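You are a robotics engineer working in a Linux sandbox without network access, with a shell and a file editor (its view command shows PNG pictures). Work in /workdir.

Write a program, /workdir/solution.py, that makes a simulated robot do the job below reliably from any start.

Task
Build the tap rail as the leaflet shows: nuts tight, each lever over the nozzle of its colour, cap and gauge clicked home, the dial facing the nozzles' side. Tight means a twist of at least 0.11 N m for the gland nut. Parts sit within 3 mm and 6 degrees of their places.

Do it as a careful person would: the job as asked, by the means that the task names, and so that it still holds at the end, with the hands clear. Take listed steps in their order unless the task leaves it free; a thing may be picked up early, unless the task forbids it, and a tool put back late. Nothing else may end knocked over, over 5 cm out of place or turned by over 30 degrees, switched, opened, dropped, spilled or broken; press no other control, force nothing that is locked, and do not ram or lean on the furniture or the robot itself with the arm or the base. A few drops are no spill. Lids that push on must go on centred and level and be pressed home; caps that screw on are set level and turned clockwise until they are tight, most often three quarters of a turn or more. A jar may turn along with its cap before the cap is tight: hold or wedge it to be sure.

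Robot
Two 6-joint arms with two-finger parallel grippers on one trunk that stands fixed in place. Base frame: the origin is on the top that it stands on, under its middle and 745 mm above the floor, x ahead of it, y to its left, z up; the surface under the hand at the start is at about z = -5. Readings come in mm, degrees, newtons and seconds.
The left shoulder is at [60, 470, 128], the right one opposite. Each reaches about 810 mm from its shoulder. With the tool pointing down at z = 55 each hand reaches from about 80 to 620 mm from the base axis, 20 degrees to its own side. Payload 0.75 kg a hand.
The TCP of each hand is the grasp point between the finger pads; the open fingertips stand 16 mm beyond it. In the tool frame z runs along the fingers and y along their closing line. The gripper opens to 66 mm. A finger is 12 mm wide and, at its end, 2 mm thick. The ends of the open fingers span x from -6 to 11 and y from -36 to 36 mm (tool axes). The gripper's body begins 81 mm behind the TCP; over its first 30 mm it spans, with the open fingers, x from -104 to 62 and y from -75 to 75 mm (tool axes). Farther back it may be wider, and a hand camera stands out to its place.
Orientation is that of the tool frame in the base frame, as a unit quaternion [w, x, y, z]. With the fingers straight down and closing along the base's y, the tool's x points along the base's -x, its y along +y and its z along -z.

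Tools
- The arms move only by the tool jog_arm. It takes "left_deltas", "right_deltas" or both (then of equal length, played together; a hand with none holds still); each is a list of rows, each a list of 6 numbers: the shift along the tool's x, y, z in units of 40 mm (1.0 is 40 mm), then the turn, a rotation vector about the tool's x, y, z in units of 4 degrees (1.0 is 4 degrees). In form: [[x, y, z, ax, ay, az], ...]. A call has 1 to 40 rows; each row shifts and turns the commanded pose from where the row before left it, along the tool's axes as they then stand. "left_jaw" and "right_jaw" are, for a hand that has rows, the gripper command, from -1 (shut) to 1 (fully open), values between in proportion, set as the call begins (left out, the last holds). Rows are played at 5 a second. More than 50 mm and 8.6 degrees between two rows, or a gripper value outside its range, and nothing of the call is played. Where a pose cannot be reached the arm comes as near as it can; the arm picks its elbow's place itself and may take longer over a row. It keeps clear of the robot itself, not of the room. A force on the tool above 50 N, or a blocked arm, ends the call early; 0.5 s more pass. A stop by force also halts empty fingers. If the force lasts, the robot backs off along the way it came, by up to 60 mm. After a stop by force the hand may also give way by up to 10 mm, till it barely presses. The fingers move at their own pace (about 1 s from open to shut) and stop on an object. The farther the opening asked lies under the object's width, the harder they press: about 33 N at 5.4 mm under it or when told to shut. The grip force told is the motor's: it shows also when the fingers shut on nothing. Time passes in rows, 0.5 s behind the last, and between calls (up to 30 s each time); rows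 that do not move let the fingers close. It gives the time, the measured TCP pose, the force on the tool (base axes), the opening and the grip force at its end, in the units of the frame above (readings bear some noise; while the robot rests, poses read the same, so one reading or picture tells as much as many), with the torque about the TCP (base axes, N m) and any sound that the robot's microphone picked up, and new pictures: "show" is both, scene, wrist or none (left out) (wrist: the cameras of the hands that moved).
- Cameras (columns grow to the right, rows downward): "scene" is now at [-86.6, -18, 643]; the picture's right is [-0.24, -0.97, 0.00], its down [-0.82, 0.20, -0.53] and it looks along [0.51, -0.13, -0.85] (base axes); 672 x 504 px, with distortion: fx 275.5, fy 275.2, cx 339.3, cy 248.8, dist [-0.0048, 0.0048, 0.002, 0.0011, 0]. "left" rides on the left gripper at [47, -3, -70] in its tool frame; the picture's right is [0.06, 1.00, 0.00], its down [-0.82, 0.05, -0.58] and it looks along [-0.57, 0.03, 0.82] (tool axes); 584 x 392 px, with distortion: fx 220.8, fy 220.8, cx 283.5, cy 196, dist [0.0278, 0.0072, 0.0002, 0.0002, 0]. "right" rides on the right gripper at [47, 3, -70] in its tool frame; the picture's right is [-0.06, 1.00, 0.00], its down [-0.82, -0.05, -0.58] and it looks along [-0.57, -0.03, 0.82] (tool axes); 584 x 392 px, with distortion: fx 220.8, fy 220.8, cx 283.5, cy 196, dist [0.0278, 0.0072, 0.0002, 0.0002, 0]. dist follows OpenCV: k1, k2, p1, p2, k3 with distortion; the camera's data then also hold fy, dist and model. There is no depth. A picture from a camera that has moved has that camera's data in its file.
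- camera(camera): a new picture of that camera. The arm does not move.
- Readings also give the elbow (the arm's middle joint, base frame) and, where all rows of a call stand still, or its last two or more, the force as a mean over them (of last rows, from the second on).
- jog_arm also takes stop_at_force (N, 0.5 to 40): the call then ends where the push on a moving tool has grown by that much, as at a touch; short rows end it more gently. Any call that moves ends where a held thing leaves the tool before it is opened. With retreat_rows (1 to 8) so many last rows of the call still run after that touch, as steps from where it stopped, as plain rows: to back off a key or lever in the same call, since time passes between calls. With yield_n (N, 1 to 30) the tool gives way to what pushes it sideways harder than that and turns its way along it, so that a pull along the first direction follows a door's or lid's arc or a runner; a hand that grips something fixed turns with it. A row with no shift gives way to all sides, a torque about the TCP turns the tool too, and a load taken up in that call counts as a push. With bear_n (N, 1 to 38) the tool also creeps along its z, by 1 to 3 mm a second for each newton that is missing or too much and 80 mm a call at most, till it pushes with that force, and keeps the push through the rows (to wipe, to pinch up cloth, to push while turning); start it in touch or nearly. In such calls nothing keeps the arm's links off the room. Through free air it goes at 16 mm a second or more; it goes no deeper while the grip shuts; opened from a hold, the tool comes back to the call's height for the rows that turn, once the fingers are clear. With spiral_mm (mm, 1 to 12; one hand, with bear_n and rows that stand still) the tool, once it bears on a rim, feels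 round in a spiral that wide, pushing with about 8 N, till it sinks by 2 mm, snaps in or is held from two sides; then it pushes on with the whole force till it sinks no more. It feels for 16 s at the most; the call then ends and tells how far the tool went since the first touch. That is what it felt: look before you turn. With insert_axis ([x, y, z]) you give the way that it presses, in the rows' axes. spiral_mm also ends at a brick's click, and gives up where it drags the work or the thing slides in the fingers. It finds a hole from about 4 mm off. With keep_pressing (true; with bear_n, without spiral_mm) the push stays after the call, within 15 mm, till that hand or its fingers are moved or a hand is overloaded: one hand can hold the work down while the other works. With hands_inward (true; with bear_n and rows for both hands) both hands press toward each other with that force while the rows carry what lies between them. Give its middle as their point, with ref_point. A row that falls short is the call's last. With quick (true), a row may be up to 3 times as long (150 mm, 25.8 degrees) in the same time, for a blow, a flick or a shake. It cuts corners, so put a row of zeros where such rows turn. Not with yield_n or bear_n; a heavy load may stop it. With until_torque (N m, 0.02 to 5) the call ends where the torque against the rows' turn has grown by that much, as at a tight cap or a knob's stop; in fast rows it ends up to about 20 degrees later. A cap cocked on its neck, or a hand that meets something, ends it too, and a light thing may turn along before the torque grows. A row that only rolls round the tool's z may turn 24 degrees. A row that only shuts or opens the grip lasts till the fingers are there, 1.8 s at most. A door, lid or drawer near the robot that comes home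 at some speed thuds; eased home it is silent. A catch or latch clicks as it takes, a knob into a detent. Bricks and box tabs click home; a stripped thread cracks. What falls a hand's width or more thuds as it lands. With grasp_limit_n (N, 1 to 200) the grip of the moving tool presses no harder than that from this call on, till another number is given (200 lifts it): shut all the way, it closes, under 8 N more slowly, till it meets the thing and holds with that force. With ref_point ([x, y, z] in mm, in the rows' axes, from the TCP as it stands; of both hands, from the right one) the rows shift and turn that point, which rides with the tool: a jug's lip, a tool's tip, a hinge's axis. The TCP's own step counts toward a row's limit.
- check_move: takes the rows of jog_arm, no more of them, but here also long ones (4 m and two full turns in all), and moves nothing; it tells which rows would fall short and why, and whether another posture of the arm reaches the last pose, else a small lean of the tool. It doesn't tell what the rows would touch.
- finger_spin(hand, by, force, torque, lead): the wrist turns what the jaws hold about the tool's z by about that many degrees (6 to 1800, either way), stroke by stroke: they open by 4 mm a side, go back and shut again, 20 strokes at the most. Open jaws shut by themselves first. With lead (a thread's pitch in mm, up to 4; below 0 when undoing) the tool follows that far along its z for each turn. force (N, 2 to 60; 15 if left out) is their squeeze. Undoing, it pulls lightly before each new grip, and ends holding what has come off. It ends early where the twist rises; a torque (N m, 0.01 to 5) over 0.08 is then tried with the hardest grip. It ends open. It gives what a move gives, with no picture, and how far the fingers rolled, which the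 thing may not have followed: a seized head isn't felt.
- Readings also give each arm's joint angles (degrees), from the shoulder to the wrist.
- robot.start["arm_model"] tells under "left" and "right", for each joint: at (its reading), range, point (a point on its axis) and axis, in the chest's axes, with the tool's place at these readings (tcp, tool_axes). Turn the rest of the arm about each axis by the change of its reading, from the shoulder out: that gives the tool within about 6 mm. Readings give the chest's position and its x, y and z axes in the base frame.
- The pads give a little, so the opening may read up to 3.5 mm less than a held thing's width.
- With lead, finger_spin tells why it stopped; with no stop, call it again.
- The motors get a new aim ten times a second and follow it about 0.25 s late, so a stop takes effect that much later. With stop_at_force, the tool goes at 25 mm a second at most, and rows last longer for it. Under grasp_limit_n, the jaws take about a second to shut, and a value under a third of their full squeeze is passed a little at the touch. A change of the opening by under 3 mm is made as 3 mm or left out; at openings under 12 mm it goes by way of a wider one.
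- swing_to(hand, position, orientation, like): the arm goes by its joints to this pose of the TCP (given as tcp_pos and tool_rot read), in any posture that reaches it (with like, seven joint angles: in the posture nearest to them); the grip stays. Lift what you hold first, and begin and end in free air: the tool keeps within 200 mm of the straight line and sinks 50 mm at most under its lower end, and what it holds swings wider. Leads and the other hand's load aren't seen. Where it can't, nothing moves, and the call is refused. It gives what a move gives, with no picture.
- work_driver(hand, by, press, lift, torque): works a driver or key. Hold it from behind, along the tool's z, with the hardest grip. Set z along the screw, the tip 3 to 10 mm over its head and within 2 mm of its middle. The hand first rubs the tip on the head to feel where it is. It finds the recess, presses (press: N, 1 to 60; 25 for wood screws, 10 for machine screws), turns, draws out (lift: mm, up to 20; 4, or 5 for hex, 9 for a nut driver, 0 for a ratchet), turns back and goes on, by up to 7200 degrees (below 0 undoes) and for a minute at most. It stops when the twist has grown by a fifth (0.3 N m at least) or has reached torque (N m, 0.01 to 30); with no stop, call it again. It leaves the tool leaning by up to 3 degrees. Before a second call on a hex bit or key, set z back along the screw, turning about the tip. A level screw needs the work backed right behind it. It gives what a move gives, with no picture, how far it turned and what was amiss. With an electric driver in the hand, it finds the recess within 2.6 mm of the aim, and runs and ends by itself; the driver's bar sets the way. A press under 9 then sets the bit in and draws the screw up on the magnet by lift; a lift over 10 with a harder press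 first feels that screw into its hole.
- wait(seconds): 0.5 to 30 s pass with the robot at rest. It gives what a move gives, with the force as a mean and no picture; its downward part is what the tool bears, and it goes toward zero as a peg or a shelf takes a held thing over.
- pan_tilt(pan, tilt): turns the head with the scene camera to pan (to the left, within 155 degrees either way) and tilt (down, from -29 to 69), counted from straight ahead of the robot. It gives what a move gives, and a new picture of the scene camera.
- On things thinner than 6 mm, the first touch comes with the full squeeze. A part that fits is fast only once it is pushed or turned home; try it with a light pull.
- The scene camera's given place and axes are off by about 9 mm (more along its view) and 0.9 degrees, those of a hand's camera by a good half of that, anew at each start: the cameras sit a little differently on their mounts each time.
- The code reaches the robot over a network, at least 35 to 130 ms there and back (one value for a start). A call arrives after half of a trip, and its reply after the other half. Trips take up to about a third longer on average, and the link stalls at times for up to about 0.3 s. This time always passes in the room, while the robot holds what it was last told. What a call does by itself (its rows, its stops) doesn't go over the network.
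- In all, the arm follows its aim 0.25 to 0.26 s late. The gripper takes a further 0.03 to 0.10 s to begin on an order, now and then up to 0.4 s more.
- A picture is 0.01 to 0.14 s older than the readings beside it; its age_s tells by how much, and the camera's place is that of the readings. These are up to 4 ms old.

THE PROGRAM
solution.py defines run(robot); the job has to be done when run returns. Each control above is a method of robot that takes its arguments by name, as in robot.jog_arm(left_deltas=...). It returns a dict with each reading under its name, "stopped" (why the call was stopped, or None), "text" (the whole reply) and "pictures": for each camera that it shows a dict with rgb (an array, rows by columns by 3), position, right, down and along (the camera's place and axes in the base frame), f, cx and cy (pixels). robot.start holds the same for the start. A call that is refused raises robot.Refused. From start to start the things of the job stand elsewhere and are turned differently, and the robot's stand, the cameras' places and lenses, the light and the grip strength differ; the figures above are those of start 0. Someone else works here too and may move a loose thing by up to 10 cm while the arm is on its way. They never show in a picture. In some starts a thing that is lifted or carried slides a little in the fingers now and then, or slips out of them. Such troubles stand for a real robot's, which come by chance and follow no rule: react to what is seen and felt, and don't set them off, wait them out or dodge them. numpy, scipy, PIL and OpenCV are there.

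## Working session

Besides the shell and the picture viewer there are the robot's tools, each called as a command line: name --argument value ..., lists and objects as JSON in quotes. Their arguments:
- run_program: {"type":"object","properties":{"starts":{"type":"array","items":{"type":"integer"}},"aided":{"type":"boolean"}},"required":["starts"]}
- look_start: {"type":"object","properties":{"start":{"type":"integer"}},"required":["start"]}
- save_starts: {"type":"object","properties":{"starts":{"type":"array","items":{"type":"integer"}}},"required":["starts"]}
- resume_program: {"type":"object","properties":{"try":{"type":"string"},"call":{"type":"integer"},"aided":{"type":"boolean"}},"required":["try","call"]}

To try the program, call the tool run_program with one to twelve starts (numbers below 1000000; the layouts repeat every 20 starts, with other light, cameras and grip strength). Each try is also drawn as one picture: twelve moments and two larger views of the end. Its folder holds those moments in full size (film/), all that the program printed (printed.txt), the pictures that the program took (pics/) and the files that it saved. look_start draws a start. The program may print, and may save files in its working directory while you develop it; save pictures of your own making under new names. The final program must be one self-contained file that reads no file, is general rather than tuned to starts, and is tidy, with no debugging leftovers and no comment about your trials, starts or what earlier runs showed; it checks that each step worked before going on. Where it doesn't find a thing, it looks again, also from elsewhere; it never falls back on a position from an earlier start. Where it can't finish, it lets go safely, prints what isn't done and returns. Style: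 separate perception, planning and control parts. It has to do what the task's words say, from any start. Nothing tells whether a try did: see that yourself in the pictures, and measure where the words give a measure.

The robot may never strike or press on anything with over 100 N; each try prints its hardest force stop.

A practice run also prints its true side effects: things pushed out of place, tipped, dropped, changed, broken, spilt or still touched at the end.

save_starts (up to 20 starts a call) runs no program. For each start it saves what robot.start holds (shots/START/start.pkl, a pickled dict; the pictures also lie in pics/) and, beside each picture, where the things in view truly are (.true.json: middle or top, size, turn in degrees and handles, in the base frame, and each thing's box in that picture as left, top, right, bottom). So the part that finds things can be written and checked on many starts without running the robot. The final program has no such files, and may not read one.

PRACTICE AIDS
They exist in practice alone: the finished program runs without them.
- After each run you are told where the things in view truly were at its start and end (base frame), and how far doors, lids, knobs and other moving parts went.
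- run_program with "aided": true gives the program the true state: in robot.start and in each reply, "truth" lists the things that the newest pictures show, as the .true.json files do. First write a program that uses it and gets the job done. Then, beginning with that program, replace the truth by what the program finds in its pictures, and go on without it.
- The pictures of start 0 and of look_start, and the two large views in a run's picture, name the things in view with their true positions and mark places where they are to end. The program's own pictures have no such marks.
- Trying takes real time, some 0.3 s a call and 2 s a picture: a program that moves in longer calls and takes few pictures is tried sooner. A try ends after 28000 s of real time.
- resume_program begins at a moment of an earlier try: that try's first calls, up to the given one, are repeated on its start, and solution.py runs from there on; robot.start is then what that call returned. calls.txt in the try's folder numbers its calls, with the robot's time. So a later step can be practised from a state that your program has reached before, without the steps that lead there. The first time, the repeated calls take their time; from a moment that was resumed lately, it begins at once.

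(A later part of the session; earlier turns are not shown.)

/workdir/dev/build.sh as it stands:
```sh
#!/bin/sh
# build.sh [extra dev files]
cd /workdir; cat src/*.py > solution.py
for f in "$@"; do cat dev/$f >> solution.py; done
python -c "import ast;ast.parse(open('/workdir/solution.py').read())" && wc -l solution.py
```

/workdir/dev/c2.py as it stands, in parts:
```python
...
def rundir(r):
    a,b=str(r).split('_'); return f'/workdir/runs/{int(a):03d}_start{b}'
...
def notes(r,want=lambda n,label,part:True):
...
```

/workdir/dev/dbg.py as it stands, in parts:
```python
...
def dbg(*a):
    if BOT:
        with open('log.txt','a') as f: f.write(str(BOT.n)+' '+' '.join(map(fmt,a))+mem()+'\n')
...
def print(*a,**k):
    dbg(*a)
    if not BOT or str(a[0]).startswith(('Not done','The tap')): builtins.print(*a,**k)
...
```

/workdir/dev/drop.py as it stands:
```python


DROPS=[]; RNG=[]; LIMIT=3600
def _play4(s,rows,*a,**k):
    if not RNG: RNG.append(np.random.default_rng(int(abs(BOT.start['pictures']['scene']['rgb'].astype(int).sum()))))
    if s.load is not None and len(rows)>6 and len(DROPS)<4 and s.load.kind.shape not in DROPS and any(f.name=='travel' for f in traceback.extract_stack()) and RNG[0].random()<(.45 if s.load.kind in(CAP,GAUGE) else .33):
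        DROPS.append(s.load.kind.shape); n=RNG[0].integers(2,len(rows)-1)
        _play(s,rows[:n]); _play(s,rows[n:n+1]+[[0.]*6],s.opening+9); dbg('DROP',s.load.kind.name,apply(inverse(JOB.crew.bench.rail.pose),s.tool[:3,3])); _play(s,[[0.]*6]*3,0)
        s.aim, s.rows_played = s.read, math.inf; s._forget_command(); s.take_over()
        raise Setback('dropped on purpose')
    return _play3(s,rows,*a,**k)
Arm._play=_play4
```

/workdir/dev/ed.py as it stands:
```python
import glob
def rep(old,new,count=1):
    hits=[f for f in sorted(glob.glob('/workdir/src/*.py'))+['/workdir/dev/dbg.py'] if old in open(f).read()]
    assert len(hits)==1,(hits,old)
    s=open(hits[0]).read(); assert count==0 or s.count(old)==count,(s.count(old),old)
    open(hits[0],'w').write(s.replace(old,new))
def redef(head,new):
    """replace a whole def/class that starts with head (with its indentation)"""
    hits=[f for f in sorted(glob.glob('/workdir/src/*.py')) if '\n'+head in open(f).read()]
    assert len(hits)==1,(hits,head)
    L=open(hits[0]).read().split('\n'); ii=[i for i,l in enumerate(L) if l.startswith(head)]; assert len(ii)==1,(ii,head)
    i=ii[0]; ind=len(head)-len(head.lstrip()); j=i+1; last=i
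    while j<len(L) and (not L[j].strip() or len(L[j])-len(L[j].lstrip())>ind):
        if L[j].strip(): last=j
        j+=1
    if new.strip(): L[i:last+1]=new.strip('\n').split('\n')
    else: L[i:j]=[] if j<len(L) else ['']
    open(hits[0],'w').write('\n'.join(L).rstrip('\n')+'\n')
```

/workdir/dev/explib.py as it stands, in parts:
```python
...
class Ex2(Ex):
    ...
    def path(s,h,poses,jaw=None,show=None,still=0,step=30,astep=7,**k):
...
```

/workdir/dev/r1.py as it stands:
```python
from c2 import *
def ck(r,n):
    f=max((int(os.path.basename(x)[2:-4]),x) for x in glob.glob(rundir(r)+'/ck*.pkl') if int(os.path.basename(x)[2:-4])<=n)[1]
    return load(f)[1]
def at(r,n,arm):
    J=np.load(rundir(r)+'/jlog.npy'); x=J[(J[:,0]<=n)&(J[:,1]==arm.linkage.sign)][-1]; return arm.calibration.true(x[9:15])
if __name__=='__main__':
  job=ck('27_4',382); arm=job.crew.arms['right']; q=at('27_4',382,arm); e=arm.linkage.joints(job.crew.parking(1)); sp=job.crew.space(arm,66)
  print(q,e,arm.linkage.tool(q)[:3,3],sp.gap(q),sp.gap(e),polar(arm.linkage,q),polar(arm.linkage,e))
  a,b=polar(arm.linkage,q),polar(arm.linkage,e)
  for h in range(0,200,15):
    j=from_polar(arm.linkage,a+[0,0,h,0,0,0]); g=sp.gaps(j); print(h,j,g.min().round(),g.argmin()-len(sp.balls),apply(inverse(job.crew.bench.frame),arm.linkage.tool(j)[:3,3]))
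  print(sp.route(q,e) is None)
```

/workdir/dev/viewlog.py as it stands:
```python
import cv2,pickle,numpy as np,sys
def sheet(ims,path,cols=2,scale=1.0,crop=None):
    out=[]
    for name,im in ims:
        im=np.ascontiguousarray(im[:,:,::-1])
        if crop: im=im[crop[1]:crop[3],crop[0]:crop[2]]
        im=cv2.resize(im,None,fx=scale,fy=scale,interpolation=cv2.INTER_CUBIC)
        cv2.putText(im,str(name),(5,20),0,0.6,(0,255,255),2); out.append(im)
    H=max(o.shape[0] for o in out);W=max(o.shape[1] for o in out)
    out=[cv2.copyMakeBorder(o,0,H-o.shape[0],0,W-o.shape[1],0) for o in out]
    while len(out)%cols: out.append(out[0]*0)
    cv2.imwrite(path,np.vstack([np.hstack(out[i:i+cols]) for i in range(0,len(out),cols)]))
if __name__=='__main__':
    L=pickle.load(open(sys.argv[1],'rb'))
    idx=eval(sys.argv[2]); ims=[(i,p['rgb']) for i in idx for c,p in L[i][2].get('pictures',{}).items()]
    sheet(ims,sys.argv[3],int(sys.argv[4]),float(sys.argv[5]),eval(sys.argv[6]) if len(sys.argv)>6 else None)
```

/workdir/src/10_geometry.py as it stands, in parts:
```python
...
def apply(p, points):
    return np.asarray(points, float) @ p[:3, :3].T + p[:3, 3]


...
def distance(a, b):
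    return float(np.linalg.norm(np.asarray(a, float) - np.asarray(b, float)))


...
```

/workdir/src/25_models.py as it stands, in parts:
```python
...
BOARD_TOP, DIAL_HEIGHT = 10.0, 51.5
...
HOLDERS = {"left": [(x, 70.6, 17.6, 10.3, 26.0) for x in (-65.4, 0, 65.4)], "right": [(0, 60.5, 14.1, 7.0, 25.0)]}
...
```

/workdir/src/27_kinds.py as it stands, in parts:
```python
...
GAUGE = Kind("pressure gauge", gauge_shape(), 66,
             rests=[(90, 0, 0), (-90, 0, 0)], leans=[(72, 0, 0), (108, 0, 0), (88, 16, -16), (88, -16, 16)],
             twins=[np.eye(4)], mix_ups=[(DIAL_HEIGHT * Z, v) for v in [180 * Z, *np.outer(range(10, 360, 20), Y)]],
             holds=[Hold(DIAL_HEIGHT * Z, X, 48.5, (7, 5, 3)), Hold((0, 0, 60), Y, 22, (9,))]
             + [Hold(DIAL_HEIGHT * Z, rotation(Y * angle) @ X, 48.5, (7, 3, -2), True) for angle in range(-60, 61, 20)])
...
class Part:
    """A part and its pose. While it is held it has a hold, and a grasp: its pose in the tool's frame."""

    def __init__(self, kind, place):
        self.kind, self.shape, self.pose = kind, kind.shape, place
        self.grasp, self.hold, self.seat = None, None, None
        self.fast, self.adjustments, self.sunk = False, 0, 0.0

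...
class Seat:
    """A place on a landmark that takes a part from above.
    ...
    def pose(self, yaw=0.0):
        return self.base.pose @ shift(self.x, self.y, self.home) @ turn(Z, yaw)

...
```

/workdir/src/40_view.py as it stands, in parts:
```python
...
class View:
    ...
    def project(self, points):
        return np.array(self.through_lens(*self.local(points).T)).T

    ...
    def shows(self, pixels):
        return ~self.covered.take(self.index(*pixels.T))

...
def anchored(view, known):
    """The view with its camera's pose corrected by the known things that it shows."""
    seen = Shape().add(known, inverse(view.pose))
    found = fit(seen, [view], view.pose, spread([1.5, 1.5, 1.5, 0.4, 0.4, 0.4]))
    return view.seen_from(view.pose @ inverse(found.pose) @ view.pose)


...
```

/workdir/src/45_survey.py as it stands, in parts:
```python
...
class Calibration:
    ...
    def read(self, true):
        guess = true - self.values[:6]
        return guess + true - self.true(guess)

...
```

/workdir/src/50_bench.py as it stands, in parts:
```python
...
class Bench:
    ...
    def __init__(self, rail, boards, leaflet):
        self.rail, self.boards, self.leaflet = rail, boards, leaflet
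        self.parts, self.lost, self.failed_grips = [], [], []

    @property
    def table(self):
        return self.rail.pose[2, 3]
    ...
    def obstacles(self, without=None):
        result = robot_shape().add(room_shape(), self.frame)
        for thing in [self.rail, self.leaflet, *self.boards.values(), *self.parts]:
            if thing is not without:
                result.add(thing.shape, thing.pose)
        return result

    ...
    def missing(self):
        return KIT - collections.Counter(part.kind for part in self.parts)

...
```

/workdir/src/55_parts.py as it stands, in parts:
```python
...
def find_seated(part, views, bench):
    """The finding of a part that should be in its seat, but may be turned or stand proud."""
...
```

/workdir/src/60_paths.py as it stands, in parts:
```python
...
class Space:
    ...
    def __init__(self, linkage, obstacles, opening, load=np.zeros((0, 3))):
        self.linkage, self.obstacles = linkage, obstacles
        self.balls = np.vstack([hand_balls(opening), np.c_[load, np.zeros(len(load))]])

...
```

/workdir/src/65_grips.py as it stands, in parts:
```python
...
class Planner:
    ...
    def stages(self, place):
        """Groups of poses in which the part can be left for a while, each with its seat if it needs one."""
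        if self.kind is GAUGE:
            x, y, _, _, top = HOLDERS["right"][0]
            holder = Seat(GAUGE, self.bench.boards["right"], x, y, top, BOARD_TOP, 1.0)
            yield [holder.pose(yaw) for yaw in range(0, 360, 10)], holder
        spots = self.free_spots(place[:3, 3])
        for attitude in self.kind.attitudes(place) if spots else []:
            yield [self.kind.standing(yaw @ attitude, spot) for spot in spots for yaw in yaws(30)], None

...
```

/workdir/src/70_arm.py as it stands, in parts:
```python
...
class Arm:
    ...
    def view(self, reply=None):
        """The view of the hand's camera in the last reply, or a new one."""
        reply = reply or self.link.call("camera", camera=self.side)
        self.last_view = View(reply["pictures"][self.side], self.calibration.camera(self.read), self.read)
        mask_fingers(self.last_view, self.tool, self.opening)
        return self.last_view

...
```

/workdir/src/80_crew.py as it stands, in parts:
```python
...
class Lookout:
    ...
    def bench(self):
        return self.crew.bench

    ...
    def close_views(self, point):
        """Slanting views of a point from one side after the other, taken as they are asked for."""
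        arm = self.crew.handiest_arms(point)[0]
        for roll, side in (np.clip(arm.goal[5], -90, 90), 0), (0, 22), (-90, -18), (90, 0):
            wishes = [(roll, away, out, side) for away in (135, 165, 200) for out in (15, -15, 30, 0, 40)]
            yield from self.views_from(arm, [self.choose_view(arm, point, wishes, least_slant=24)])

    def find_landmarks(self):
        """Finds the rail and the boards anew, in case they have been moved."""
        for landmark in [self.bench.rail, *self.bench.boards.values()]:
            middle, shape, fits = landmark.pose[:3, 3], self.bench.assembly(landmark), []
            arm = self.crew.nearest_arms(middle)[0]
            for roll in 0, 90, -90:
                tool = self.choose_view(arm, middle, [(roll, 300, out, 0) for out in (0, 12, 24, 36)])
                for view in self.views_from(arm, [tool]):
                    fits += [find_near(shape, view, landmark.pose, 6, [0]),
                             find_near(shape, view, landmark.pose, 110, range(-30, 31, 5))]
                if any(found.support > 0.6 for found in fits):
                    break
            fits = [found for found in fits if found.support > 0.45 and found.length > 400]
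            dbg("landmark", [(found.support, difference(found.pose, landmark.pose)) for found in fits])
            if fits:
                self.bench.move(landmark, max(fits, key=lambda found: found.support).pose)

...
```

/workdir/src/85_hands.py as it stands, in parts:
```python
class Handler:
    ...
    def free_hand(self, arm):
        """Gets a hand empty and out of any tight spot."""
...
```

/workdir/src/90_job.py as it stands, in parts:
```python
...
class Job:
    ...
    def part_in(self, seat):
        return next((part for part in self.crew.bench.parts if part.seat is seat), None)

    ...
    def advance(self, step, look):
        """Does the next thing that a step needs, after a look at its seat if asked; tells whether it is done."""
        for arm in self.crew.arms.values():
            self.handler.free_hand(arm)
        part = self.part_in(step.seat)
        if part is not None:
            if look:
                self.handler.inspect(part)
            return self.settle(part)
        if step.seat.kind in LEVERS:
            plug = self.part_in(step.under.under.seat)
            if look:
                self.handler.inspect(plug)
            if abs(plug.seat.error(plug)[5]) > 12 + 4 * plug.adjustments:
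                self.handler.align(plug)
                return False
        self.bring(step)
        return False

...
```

```bash
cd /workdir/dev && ./S 37 124 740 1069 "low\|stroke\|more\|base s\|reached\|in hand\|identify\|hop\|SETBACK" | cut -c1-170 | head -70
```

```text
742 DROP pressure gauge [-138.9 -299.6 88.6]
744 pressure gauge, clicked home: dropped on purpose
745 pressure gauge, clicked home: the pressure gauge slipped out of the fingers
766 landmark ((0.73 [0.6 -0.2 1.1 0.1 0.2 0.1]) (0.73 [0.6 -0.2 1.1 0.1 0.3 0.1]))
767 landmark ((0.96 [0.3 -0.4 -1.3 0.1 -0.2 0.0]) (0.97 [0.3 -0.4 -1.3 0.0 -0.2 0.0]))
770 landmark ((0.93 [-0.5 0.3 -0.5 -0.2 -0.1 0.2]) (0.94 [-0.5 0.3 -0.5 -0.2 -0.1 0.2]))
860 pressure gauge, clicked home: no pressure gauge is to be found
860 ===== pressure gauge, clicked home real 2228 cpu 547 sim 1999.6
965 pressure gauge, clicked home: no pressure gauge is to be found
966 inspect red lever q 0.71 147 [-0.8 -1.6 0.5 1.4 2.1 -0.4] yaw32 tilt7 T[-1.3 1.9 1.2] yaw32 tilt5
966 sits red lever [-1.4 -0.4 1.6 6.9 1.9 -0.4]
968 inspect blue lever q 0.70 137 [-0.1 0.4 0.4 -1.0 3.0 -0.4] yaw31 tilt6 T[-0.4 -0.3 1.5] yaw31 tilt5
968 sits blue lever [-0.4 0.6 1.0 6.2 1.4 -1.2]
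969 inspect blanking cap q 0.83 99 [0.3 0.5 -1.2 2.0 1.1 1.0] yaw33 tilt1 T[-0.7 -1.2 3.3] yaw79 tilt0
969 sits blanking cap [0.5 0.1 -2.1 1.4 -0.4 1.4]
1067 pressure gauge, clicked home: no pressure gauge is to be found
1068 Not done: pressure gauge, clicked home
1069 END taper plug [66.0 0.0 56.0] yaw -1.00 tilt 0
1069 END red tap lever [-65.5 -18.0 78.0] yaw 0.00 tilt 5
1069 END taper plug [-66.0 -0.0 56.0] yaw -180.00 tilt 0
1069 END taper plug [0.0 -0.0 56.0] yaw -180.00 tilt 0
1069 END blue tap lever [65.2 -18.3 78.0] yaw -1.00 tilt 5
1069 END gland nut [66.0 0.0 53.0] yaw -158.00 tilt 0
1069 END gland nut [0.0 -0.0 53.0] yaw -42.00 tilt 0
1069 END gland nut [-66.0 -0.0 53.0] yaw 69.00 tilt 0
1069 END blanking cap [-120.4 -0.2 43.0] yaw 47.00 tilt 0
1069 END pressure gauge [-99.8 -340.9 31.0] yaw 144.00 tilt 117
1069 total real 3023 cpu 820
```

```bash
cd /workdir/dev && awk '$1>740' ../runs/037_start124/log.txt | grep identify | grep "\[3[5-9][0-9.]* -2[3-9]\|\[4[01][0-9.]* -2[3-9]" | cut -c1-150; ls ../runs/037_start124/ | tr '\n' ' '; ls ../runs/037_start124/pics | wc -l; ls ../runs/037_start124/pics | tail -3; cat raw.py
```

```text
751 identify [388.8 -265.7 -9.6] ((tap 0.28 -19) (gla 0.17 -60) (yel 0.21 -31) (bla 0.30 -1) (pre 0.07 -239))
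752 identify [365.0 -263.1 -9.6] ((tap 0.30 -1) (gla 0.17 -70) (yel 0.12 -72) (bla 0.23 -27) (pre 0.07 -237))
753 identify [413.4 -262.5 -9.6] ((tap 0.29 -6) (gla 0.05 -181) (yel 0.33 19) (bla 0.14 -62) (pre 0.08 -237))
755 identify [379.6 -240.5 -9.6] ((tap 0.27 -15) (gla 0.11 -86) (yel -0.06 -76) (bla 0.24 -19) (pre 0.17 -135))
756 identify [368.3 -287.6 -9.6] ((tap 0.32 13) (gla 0.15 -68) (yel 0.19 -41) (bla 0.25 -16) (pre 0.01 -222))
757 identify [355.7 -237.9 -9.6] ((tap 0.27 -17) (gla 0.08 -117) (yel 0.13 -65) (bla 0.31 3) (pre 0.14 -166))
759 identify [404.7 -285.6 -9.6] ((tap 0.34 22) (gla 0.08 -165) (yel 0.25 -32) (bla 0.11 -76) (pre 0.20 -112))
760 identify [404.1 -237.3 -9.6] ((tap 0.34 23) (gla -0.00 -202) (yel 0.18 -85) (bla 0.19 -41) (pre 0.16 -150))
782 identify [382.3 -265.3 -9.6] ((tap 0.32 11) (gla 0.25 -26) (yel 0.33 10) (bla 0.30 1) (pre 0.32 32))
783 identify [358.5 -262.6 -9.6] ((tap 0.28 -7) (gla 0.15 -84) (yel -0.12 -115) (bla 0.32 9) (pre 0.33 45))
784 identify [406.8 -262.1 -9.6] ((tap 0.34 23) (gla 0.12 -123) (yel 0.22 -55) (bla 0.14 -79) (pre 0.36 76))
785 identify [391.0 -242.1 -9.6] ((tap 0.30 -1) (gla 0.06 -180) (yel 0.24 -37) (bla 0.20 -38) (pre 0.24 -82))
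786 identify [398.2 -285.2 -9.6] ((tap 0.32 14) (gla 0.16 -87) (yel 0.26 -32) (bla 0.14 -64) (pre 0.28 -24))
787 identify [367.1 -239.4 -9.6] ((tap 0.29 -6) (gla 0.06 -139) (yel -0.00 -97) (bla 0.25 -22) (pre 0.24 -75))
789 identify [361.7 -287.1 -9.6] ((tap 0.23 -27) (gla 0.19 -67) (yel 0.06 -93) (bla 0.07 -85) (pre 0.22 -95))
792 identify [415.5 -238.9 -9.6] ((tap 0.31 8) (gla 0.04 -245) (yel 0.22 -74) (bla 0.10 -82) (pre -0.00 -290))
820 identify [394.2 -266.7 -9.6] ((tap 0.28 -10) (gla 0.18 -60) (yel 0.29 -7) (bla 0.20 -42) (pre 0.37 78))
821 identify [371.1 -258.0 -9.6] ((tap 0.29 -3) (gla 0.13 -111) (yel 0.25 -25) (bla 0.41 39) (pre 0.38 93))
822 identify [416.7 -281.3 -9.6] ((tap 0.31 5) (gla 0.15 -109) (yel 0.21 -38) (bla 0.20 -45) (pre 0.26 -41))
823 identify [391.0 -242.1 -9.6] ((tap 0.33 19) (gla 0.02 -157) (yel 0.26 -30) (bla 0.07 -72) (pre 0.03 -205))
824 identify [374.3 -282.5 -9.6] ((tap 0.33 14) (gla 0.15 -82) (yel 0.22 -47) (bla 0.15 -52) (pre 0.39 113))
825 identify [419.4 -257.5 -9.6] ((tap 0.31 7) (gla -0.01 -194) (yel 0.18 -86) (bla 0.20 -45) (pre 0.27 -44))
826 identify [351.1 -273.8 -9.6] ((tap 0.31 9) (gla 0.11 -105) (yel 0.01 -118) (bla 0.34 17) (pre 0.32 17))
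827 identify [355.2 -238.1 -9.6] ((tap 0.30 3) (gla 0.04 -139) (yel 0.27 -21) (bla 0.33 13) (pre 0.06 -184))
829 identify [396.8 -297.1 -9.6] ((tap 0.34 21) (gla 0.16 -76) (yel 0.27 -21) (pre 0.47 140))
844 identify [367.1 -239.4 -9.6] ((tap 0.38 34) (gla 0.16 -57) (yel 0.08 -60) (bla 0.39 27) (pre 0.30 -4))
925 identify [394.9 -260.7 -9.6] ((tap 0.30 -2) (gla 0.14 -80) (yel 0.30 -1) (bla 0.29 -5) (pre 0.36 77))
926 identify [371.1 -258.0 -9.6] ((tap 0.20 -51) (gla 0.13 -107) (yel 0.28 -12) (bla 0.38 29) (pre 0.37 86))
927 identify [417.4 -275.3 -9.6] ((tap 0.26 -23) (gla 0.09 -147) (yel 0.32 9) (bla 0.18 -46) (pre 0.26 -43))
928 identify [380.3 -283.2 -9.6] ((tap 0.29 -5) (gla 0.13 -110) (yel 0.23 -40) (bla 0.21 -39) (pre 0.38 92))
929 identify [351.1 -273.8 -9.6] ((tap 0.32 10) (gla 0.09 -129) (yel 0.13 -107) (bla 0.37 27) (pre 0.33 30))
930 identify [379.8 -234.8 -9.6] ((tap 0.33 15) (gla 0.10 -110) (yel 0.18 -57) (bla 0.24 -23) (pre 0.23 -82))
932 identify [355.2 -238.1 -9.6] ((tap 0.30 -1) (gla 0.08 -139) (yel -0.39 -39) (bla 0.30 1) (pre 0.03 -228))
934 identify [404.3 -231.6 -9.6] ((tap 0.31 3) (gla -0.01 -172) (yel 0.28 -14) (bla 0.02 -88) (pre 0.15 -125))
949 identify [367.1 -239.4 -9.6] ((tap 0.27 -12) (gla 0.13 -73) (yel 0.05 -69) (bla 0.34 11) (pre 0.20 -71))
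1032 identify [394.9 -260.7 -9.6] ((tap 0.25 -25) (gla 0.10 -151) (yel 0.27 -21) (bla 0.31 2) (pre 0.36 78))
1034 identify [371.1 -258.0 -9.6] ((tap 0.27 -19) (gla 0.12 -115) (yel 0.25 -29) (bla 0.36 23) (pre 0.39 100))
1035 identify [417.4 -275.3 -9.6] ((tap 0.26 -23) (gla 0.00 -186) (yel 0.33 13) (bla 0.17 -55) (pre 0.05 -172))
1036 identify [380.3 -283.2 -9.6] ((tap 0.21 -58) (gla 0.19 -58) (yel 0.23 -49) (bla 0.18 -41) (pre 0.36 67))
1037 identify [351.1 -273.8 -9.6] ((tap 0.31 4) (gla 0.12 -137) (yel 0.23 -46) (bla 0.35 19) (pre 0.36 70))
1038 identify [379.8 -234.8 -9.6] ((tap 0.33 18) (gla 0.03 -190) (yel 0.26 -28) (bla 0.25 -18) (pre 0.22 -89))
1039 identify [355.2 -238.1 -9.6] ((tap 0.33 14) (gla 0.05 -134) (yel 0.22 -19) (bla 0.30 1) (pre 0.24 -66))
1042 identify [404.3 -231.6 -9.6] ((tap 0.28 -11) (gla 0.07 -124) (yel 0.26 -25) (bla -0.01 -96) (pre 0.15 -143))
1057 identify [367.1 -239.4 -9.6] ((tap 0.27 -15) (gla 0.09 -95) (yel 0.28 -11) (bla 0.30 1) (pre 0.17 -94))
1058 identify [391.0 -242.1 -9.6] ((tap 0.33 12) (gla 0.12 -72) (yel 0.25 -28) (bla 0.26 -15) (pre 0.20 -72))
calls.txt ck153.pkl ck204.pkl ck288.pkl ck367.pkl ck455.pkl ck56.pkl ck575.pkl ck621.pkl ck675.pkl ck732.pkl ck860.pkl ck93.pkl film film.png jlog.npy log.txt notes0056.pkl notes0093.pkl notes0153.pkl notes0204.pkl notes0288.pkl notes0367.pkl notes0455.pkl notes0575.pkl notes0621.pkl notes0675.pkl notes0732.pkl notes0860.pkl notes1068.pkl pics printed.txt solution.py 904
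998_right.png
999_right.json
999_right.png
from c2 import *
# raw.py run:call,call run:call ... -> raw crops
ims=[]; SZ=int(os.environ.get("SZ",400)); C=1600//SZ
for a in sys.argv[1:]:
  r,cs=a.split(':'); cs=eval(cs+',')
  for N in notes(r,lambda n,label,part:n in cs and part is not None):
    px=N.view.project(apply(N.pose,N.shape.points)); c=(px.min(0)+px.max(0))/2; h=int((px.max(0)-px.min(0)).max()/2+8)
    im=cv2.getRectSubPix(N.view.rgb,(2*h,2*h),tuple(np.rint(c)+.5)); im=cv2.resize(im,(SZ,SZ),interpolation=cv2.INTER_CUBIC)
    im=(255*(im/255.)**.75).astype(np.uint8); cv2.putText(im,f'{r} {N.n}',(4,14),0,.5,(255,255,255),1); ims.append(im)
while len(ims)%C: ims.append(ims[0]*0)
cv2.imwrite('/workdir/v.png',np.vstack([np.hstack(ims[i:i+C]) for i in range(0,len(ims),C)])[...,::-1])
```

```bash
cd /workdir/dev && python - <<'E'
import cv2,glob,numpy as np
ims=[cv2.imread(glob.glob(f'../runs/037_start124/pics/{n}_*.png')[0])[60:330,140:440] for n in(751,782,820,829)]
cv2.imwrite('../v.png',cv2.resize(np.hstack(ims),None,fx=1.4,fy=1.4,interpolation=cv2.INTER_CUBIC))
E
cat ../runs/037_start124/pics/751_right.json | tr -d ' \n' | cut -c1-500
```

```text
Traceback (most recent call last):
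  File "<stdin>", line 2, in <module>
IndexError: list index out of range
cat: ../runs/037_start124/pics/751_right.json: No such file or directory
```

View /workdir/v.png

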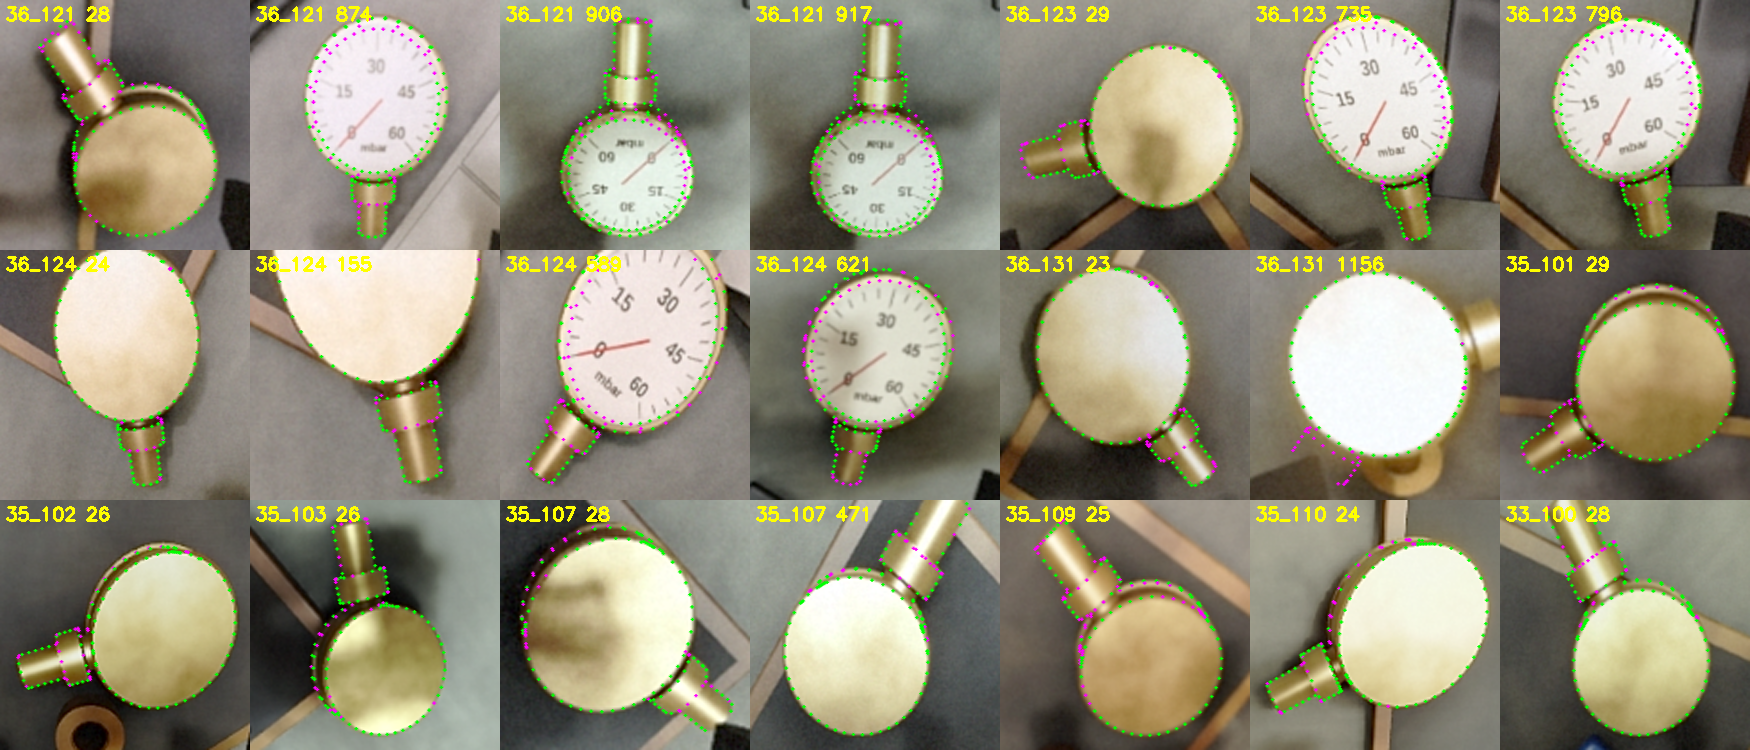

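```bash
cd /workdir/dev && ls ../runs/037_start124/pics | grep "^7[45]" | grep png | tr '\n' ' '; python - <<'E'
import cv2,glob,numpy as np
fs=sorted(glob.glob('../runs/037_start124/pics/*png'),key=lambda f:int(f.split('/')[-1].split('_')[0])); num=np.array([int(f.split('/')[-1].split('_')[0]) for f in fs])
sel=[fs[np.abs(num-n).argmin()] for n in(752,782,820,829)]; print(sel)
ims=[cv2.imread(f)[30:300,140:440] for f in sel]
cv2.imwrite('../v.png',cv2.resize(np.hstack(ims),None,fx=1.4,fy=1.4,interpolation=cv2.INTER_CUBIC))
print(open(sel[0][:-3]+'json').read().replace(' ','').replace('\n','')[:500])
E
```

```text
745_left.png 746_left.png 747_left.png 748_left.png 749_left.png 750_left.png 751_left.png 752_left.png 754_left.png 759_left.png ['../runs/037_start124/pics/752_left.png', '../runs/037_start124/pics/776_right.png', '../runs/037_start124/pics/820_right.png', '../runs/037_start124/pics/829_right.png']
{"position":[93.0,83.8,153.3],"right":[-0.1184,0.9928,-0.0132],"down":[0.808,0.1041,0.58],"along":[0.5772,0.0581,-0.8145],"f":220.8,"cx":283.5,"cy":196.0,"fy":220.8,"dist":[0.0278,0.0072,0.0002,0.0002,0],"model":"radial","age_s":0.121}
```

View /workdir/v.png

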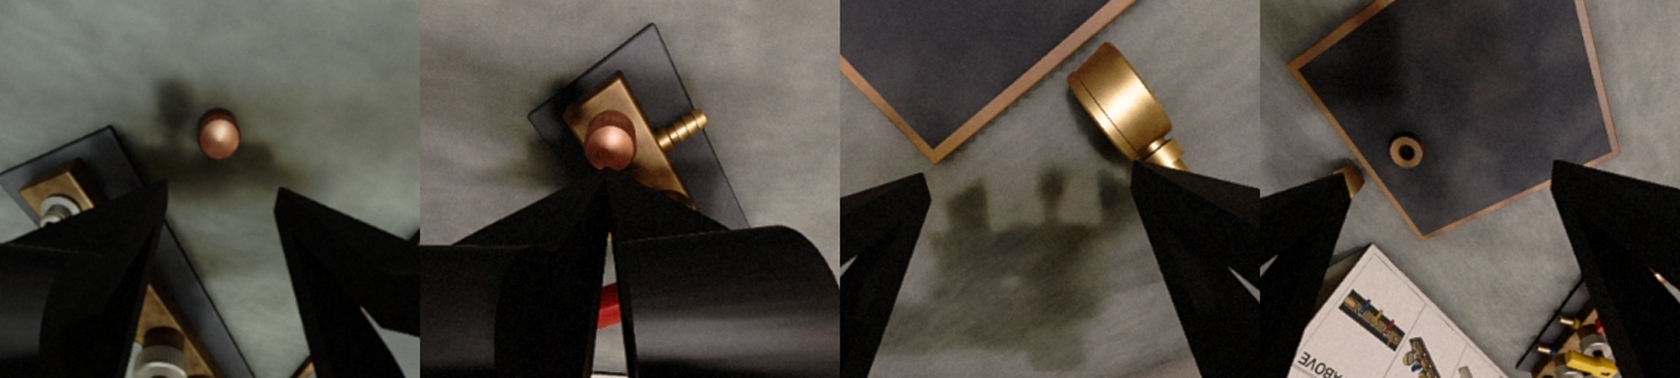

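```bash
cd /workdir/dev && cat > e3.py <<'E'
from ed import *
rep('''             rests=[(90, 0, 0), (-90, 0, 0)], leans=[(72, 0, 0), (108, 0, 0), (88, 16, -16), (88, -16, 16)],
''','''             rests=[(90, 0, 0), (-90, 0, 0)],
             leans=[(72, 0, 0), (108, 0, 0), (88, 16, -16), (88, -16, 16), *np.outer([70, 100, 130, 165], Y)],
''')
rep('''        self.parts, self.lost, self.failed_grips = [], [], []
''','''        self.parts, self.lost, self.failed_grips = [], [], []
        x, y, _, _, top = HOLDERS["right"][0]
        self.gauge_holder = Seat(GAUGE, boards["right"], x, y, top, BOARD_TOP, 1.0)
''')
rep('''        if self.kind is GAUGE:
            x, y, _, _, top = HOLDERS["right"][0]
            holder = Seat(GAUGE, self.bench.boards["right"], x, y, top, BOARD_TOP, 1.0)
            yield [holder.pose(yaw) for yaw in range(0, 360, 10)], holder
''','''        if self.kind is GAUGE:
            yield [self.bench.gauge_holder.pose(yaw) for yaw in range(0, 360, 10)], self.bench.gauge_holder
''')
rep('''    def find_landmarks(self):''','''    def check_seat(self, seat):
        """Notes a missing part if it has fallen into this seat."""
        part, known = Part(seat.kind, seat.pose()), self.bench.obstacles()
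        part.seat = seat
        views = [anchored(view, known) for view in itertools.islice(self.close_views(part.middle + 15 * Z), 2)]
        found = find_seated(part, views, self.bench) if views else None
        dbg("check seat", seat.kind.name, found and (found.quality, found.merit))
        if found is not None and found.quality > 0.56:
            part.pose = found.pose
            self.bench.parts.append(part)
            self.bench.lost = [other for other in self.bench.lost if other.kind is not seat.kind]

    def find_landmarks(self):''')
rep('''            self.handler.free_hand(arm)
        part = self.part_in(step.seat)
''','''            self.handler.free_hand(arm)
        if look and step.seat.kind in self.crew.bench.missing():
            for seat in step.seat, self.crew.bench.gauge_holder:
                if seat.kind is step.seat.kind and self.part_in(seat) is None:
                    self.lookout.check_seat(seat)
        part = self.part_in(step.seat)
''')
E
PYTHONPATH=. python3 e3.py; cat > d8.py <<'E'
from c2 import *
from r1 import ck
res=collections.defaultdict(list)
for r in ['35_101','35_102','35_103','35_107','35_109','35_110','33_100','33_106']:
  cks=sorted(int(os.path.basename(x)[2:-4]) for x in glob.glob(rundir(r)+'/ck*.pkl'))
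  for N in notes(r,lambda n,l,p:p and l=='inspect' and n in cks):
    job=ck(r,N.n); b=job.crew.bench
    for st in job.steps:
        if (st.under is None or st.under in job.done) and not any(s.under is st and s in job.done for s in job.steps):
            old=job.part_in(st.seat); p=Part(st.seat.kind,st.seat.pose()); p.seat=st.seat
            if distance(p.middle,N.view.eye)>200 or not N.view.shows(N.view.project(apply(p.pose,p.shape.points))).all(): continue
            bb=copy.copy(b); bb.parts=[q for q in b.parts if q is not old]
            f=find_seated(p,[N.view],bb); res[p.kind.name.split()[1],old is not None].append(f.quality)
for k,v in sorted(res.items()): print(k,len(v),np.percentile(v,[0,5,50,95,100]))
E
time python d8.py
```

```text
('cap', False) 13 [-0.13 -0.12 -0.02  0.07  0.09]
('cap', True) 8 [0.63 0.64 0.71 0.8  0.82]
('gauge', False) 17 [-0.29 -0.29 -0.07  0.02  0.02]
('lever', False) 31 [-0.16 -0.15 -0.03  0.08  0.12]
('lever', True) 37 [0.68 0.72 0.85 0.92 0.99]
('nut', False) 43 [-0.09 -0.05  0.03  0.11  0.21]
('nut', True) 42 [0.63 0.67 0.79 0.91 0.92]
('plug', False) 7 [-0.09 -0.09 -0.04  0.06  0.08]
('plug', True) 42 [0.64 0.67 0.86 0.97 0.99]
real	0m37.578s
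user	0m37.199s
sys	0m0.232s
```

```bash
cd /workdir/dev && cat > e4.py <<'E'
from ed import *
redef('    def check_seat(','''    def check_seat(self, seat):
        """Notes a missing part if it has fallen into this seat."""
        known, yaws_tried = self.bench.obstacles(), [0] if seat.kind.round else range(0, 360, 45)
        guesses = [Part(seat.kind, seat.pose(yaw), seat) for yaw in yaws_tried]
        views = [anchored(view, known) for view in itertools.islice(self.close_views(guesses[0].middle + 15 * Z), 2)]
        findings = [find_seated(guess, views, self.bench) for guess in guesses if views]
        found = max((each for each in findings if each.quality > 0.45), key=lambda each: each.merit, default=None)
        dbg("check seat", seat.kind.name, [f.quality for f in findings])
        if found is not None:
            self.bench.parts.append(Part(seat.kind, found.pose, seat))
            self.bench.lost = [part for part in self.bench.lost if part.kind is not seat.kind]
''')
rep('''    def __init__(self, kind, place):
        self.kind, self.shape, self.pose = kind, kind.shape, place
        self.grasp, self.hold, self.seat = None, None, None
''','''    def __init__(self, kind, place, seat=None):
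        self.kind, self.shape, self.pose = kind, kind.shape, place
        self.grasp, self.hold, self.seat = None, None, seat
''')
E
PYTHONPATH=. python3 e4.py; cat > l1.py <<'E'
from c2 import *
ims=[]
for r,names in (('37_121',('red','yellow')),('37_123',('red','blue','yellow')),('37_152',('red','blue')),('37_145',('red',))):
  for nm in names:
    NN=list(notes(r,lambda n,l,p:p and l=='in hand' and p.kind.name.startswith(nm))); N=NN[-2]
    px=N.view.project(apply(N.pose,N.shape.points)); c=(px.min(0)+px.max(0))/2; h=int((px.max(0)-px.min(0)).max()/2+6)
    im=cv2.resize(cv2.getRectSubPix(N.view.rgb,(2*h,2*h),tuple(np.rint(c)+.5)),(440,440),interpolation=cv2.INTER_CUBIC)
    ims.append((f'{r} {N.n} '+('FLIPPED' if (r,nm) in(('37_121','red'),('37_123','red'),('37_123','blue')) else 'ok'),(255*(im/255.)**.8).astype(np.uint8)))
sheet(ims,'/workdir/v.png',4)
E
python l1.py
```

```text
(no output)
```

View /workdir/v.png

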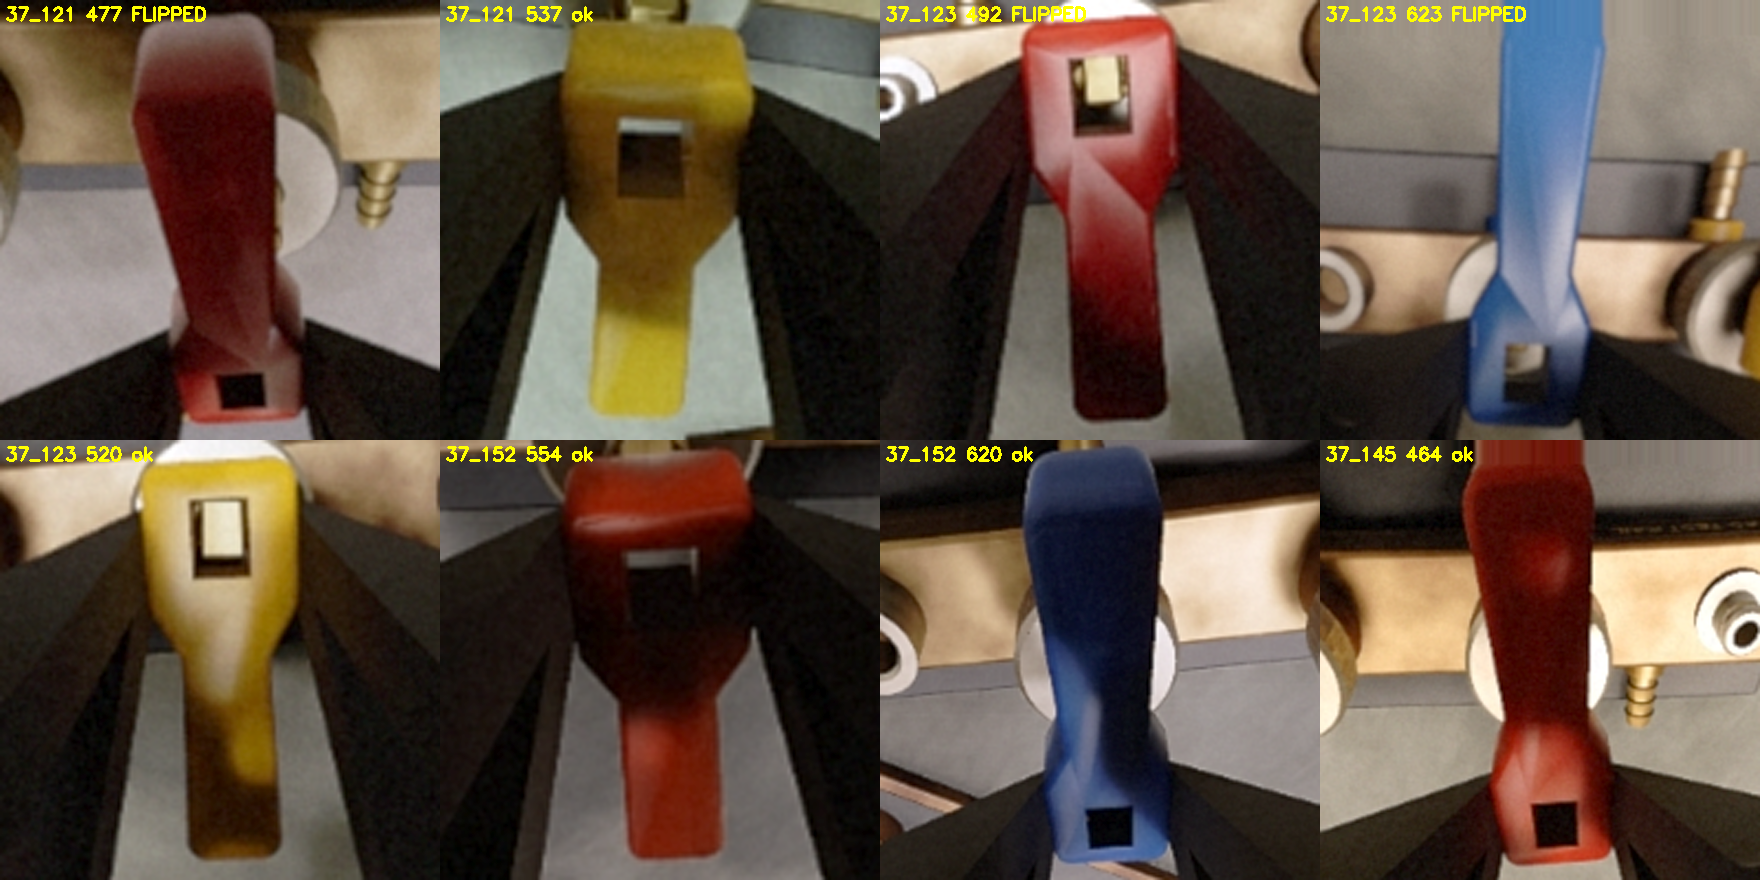

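```bash
cd /workdir && sh dev/build.sh dbg.py drop.py && python dev/names.py && du -sh runs && df -h . | tail -1
```

```text
2803 solution.py
unused globals {'os'}
8.5G	runs
/dev/vda        252G   11G   72G  13% /
```

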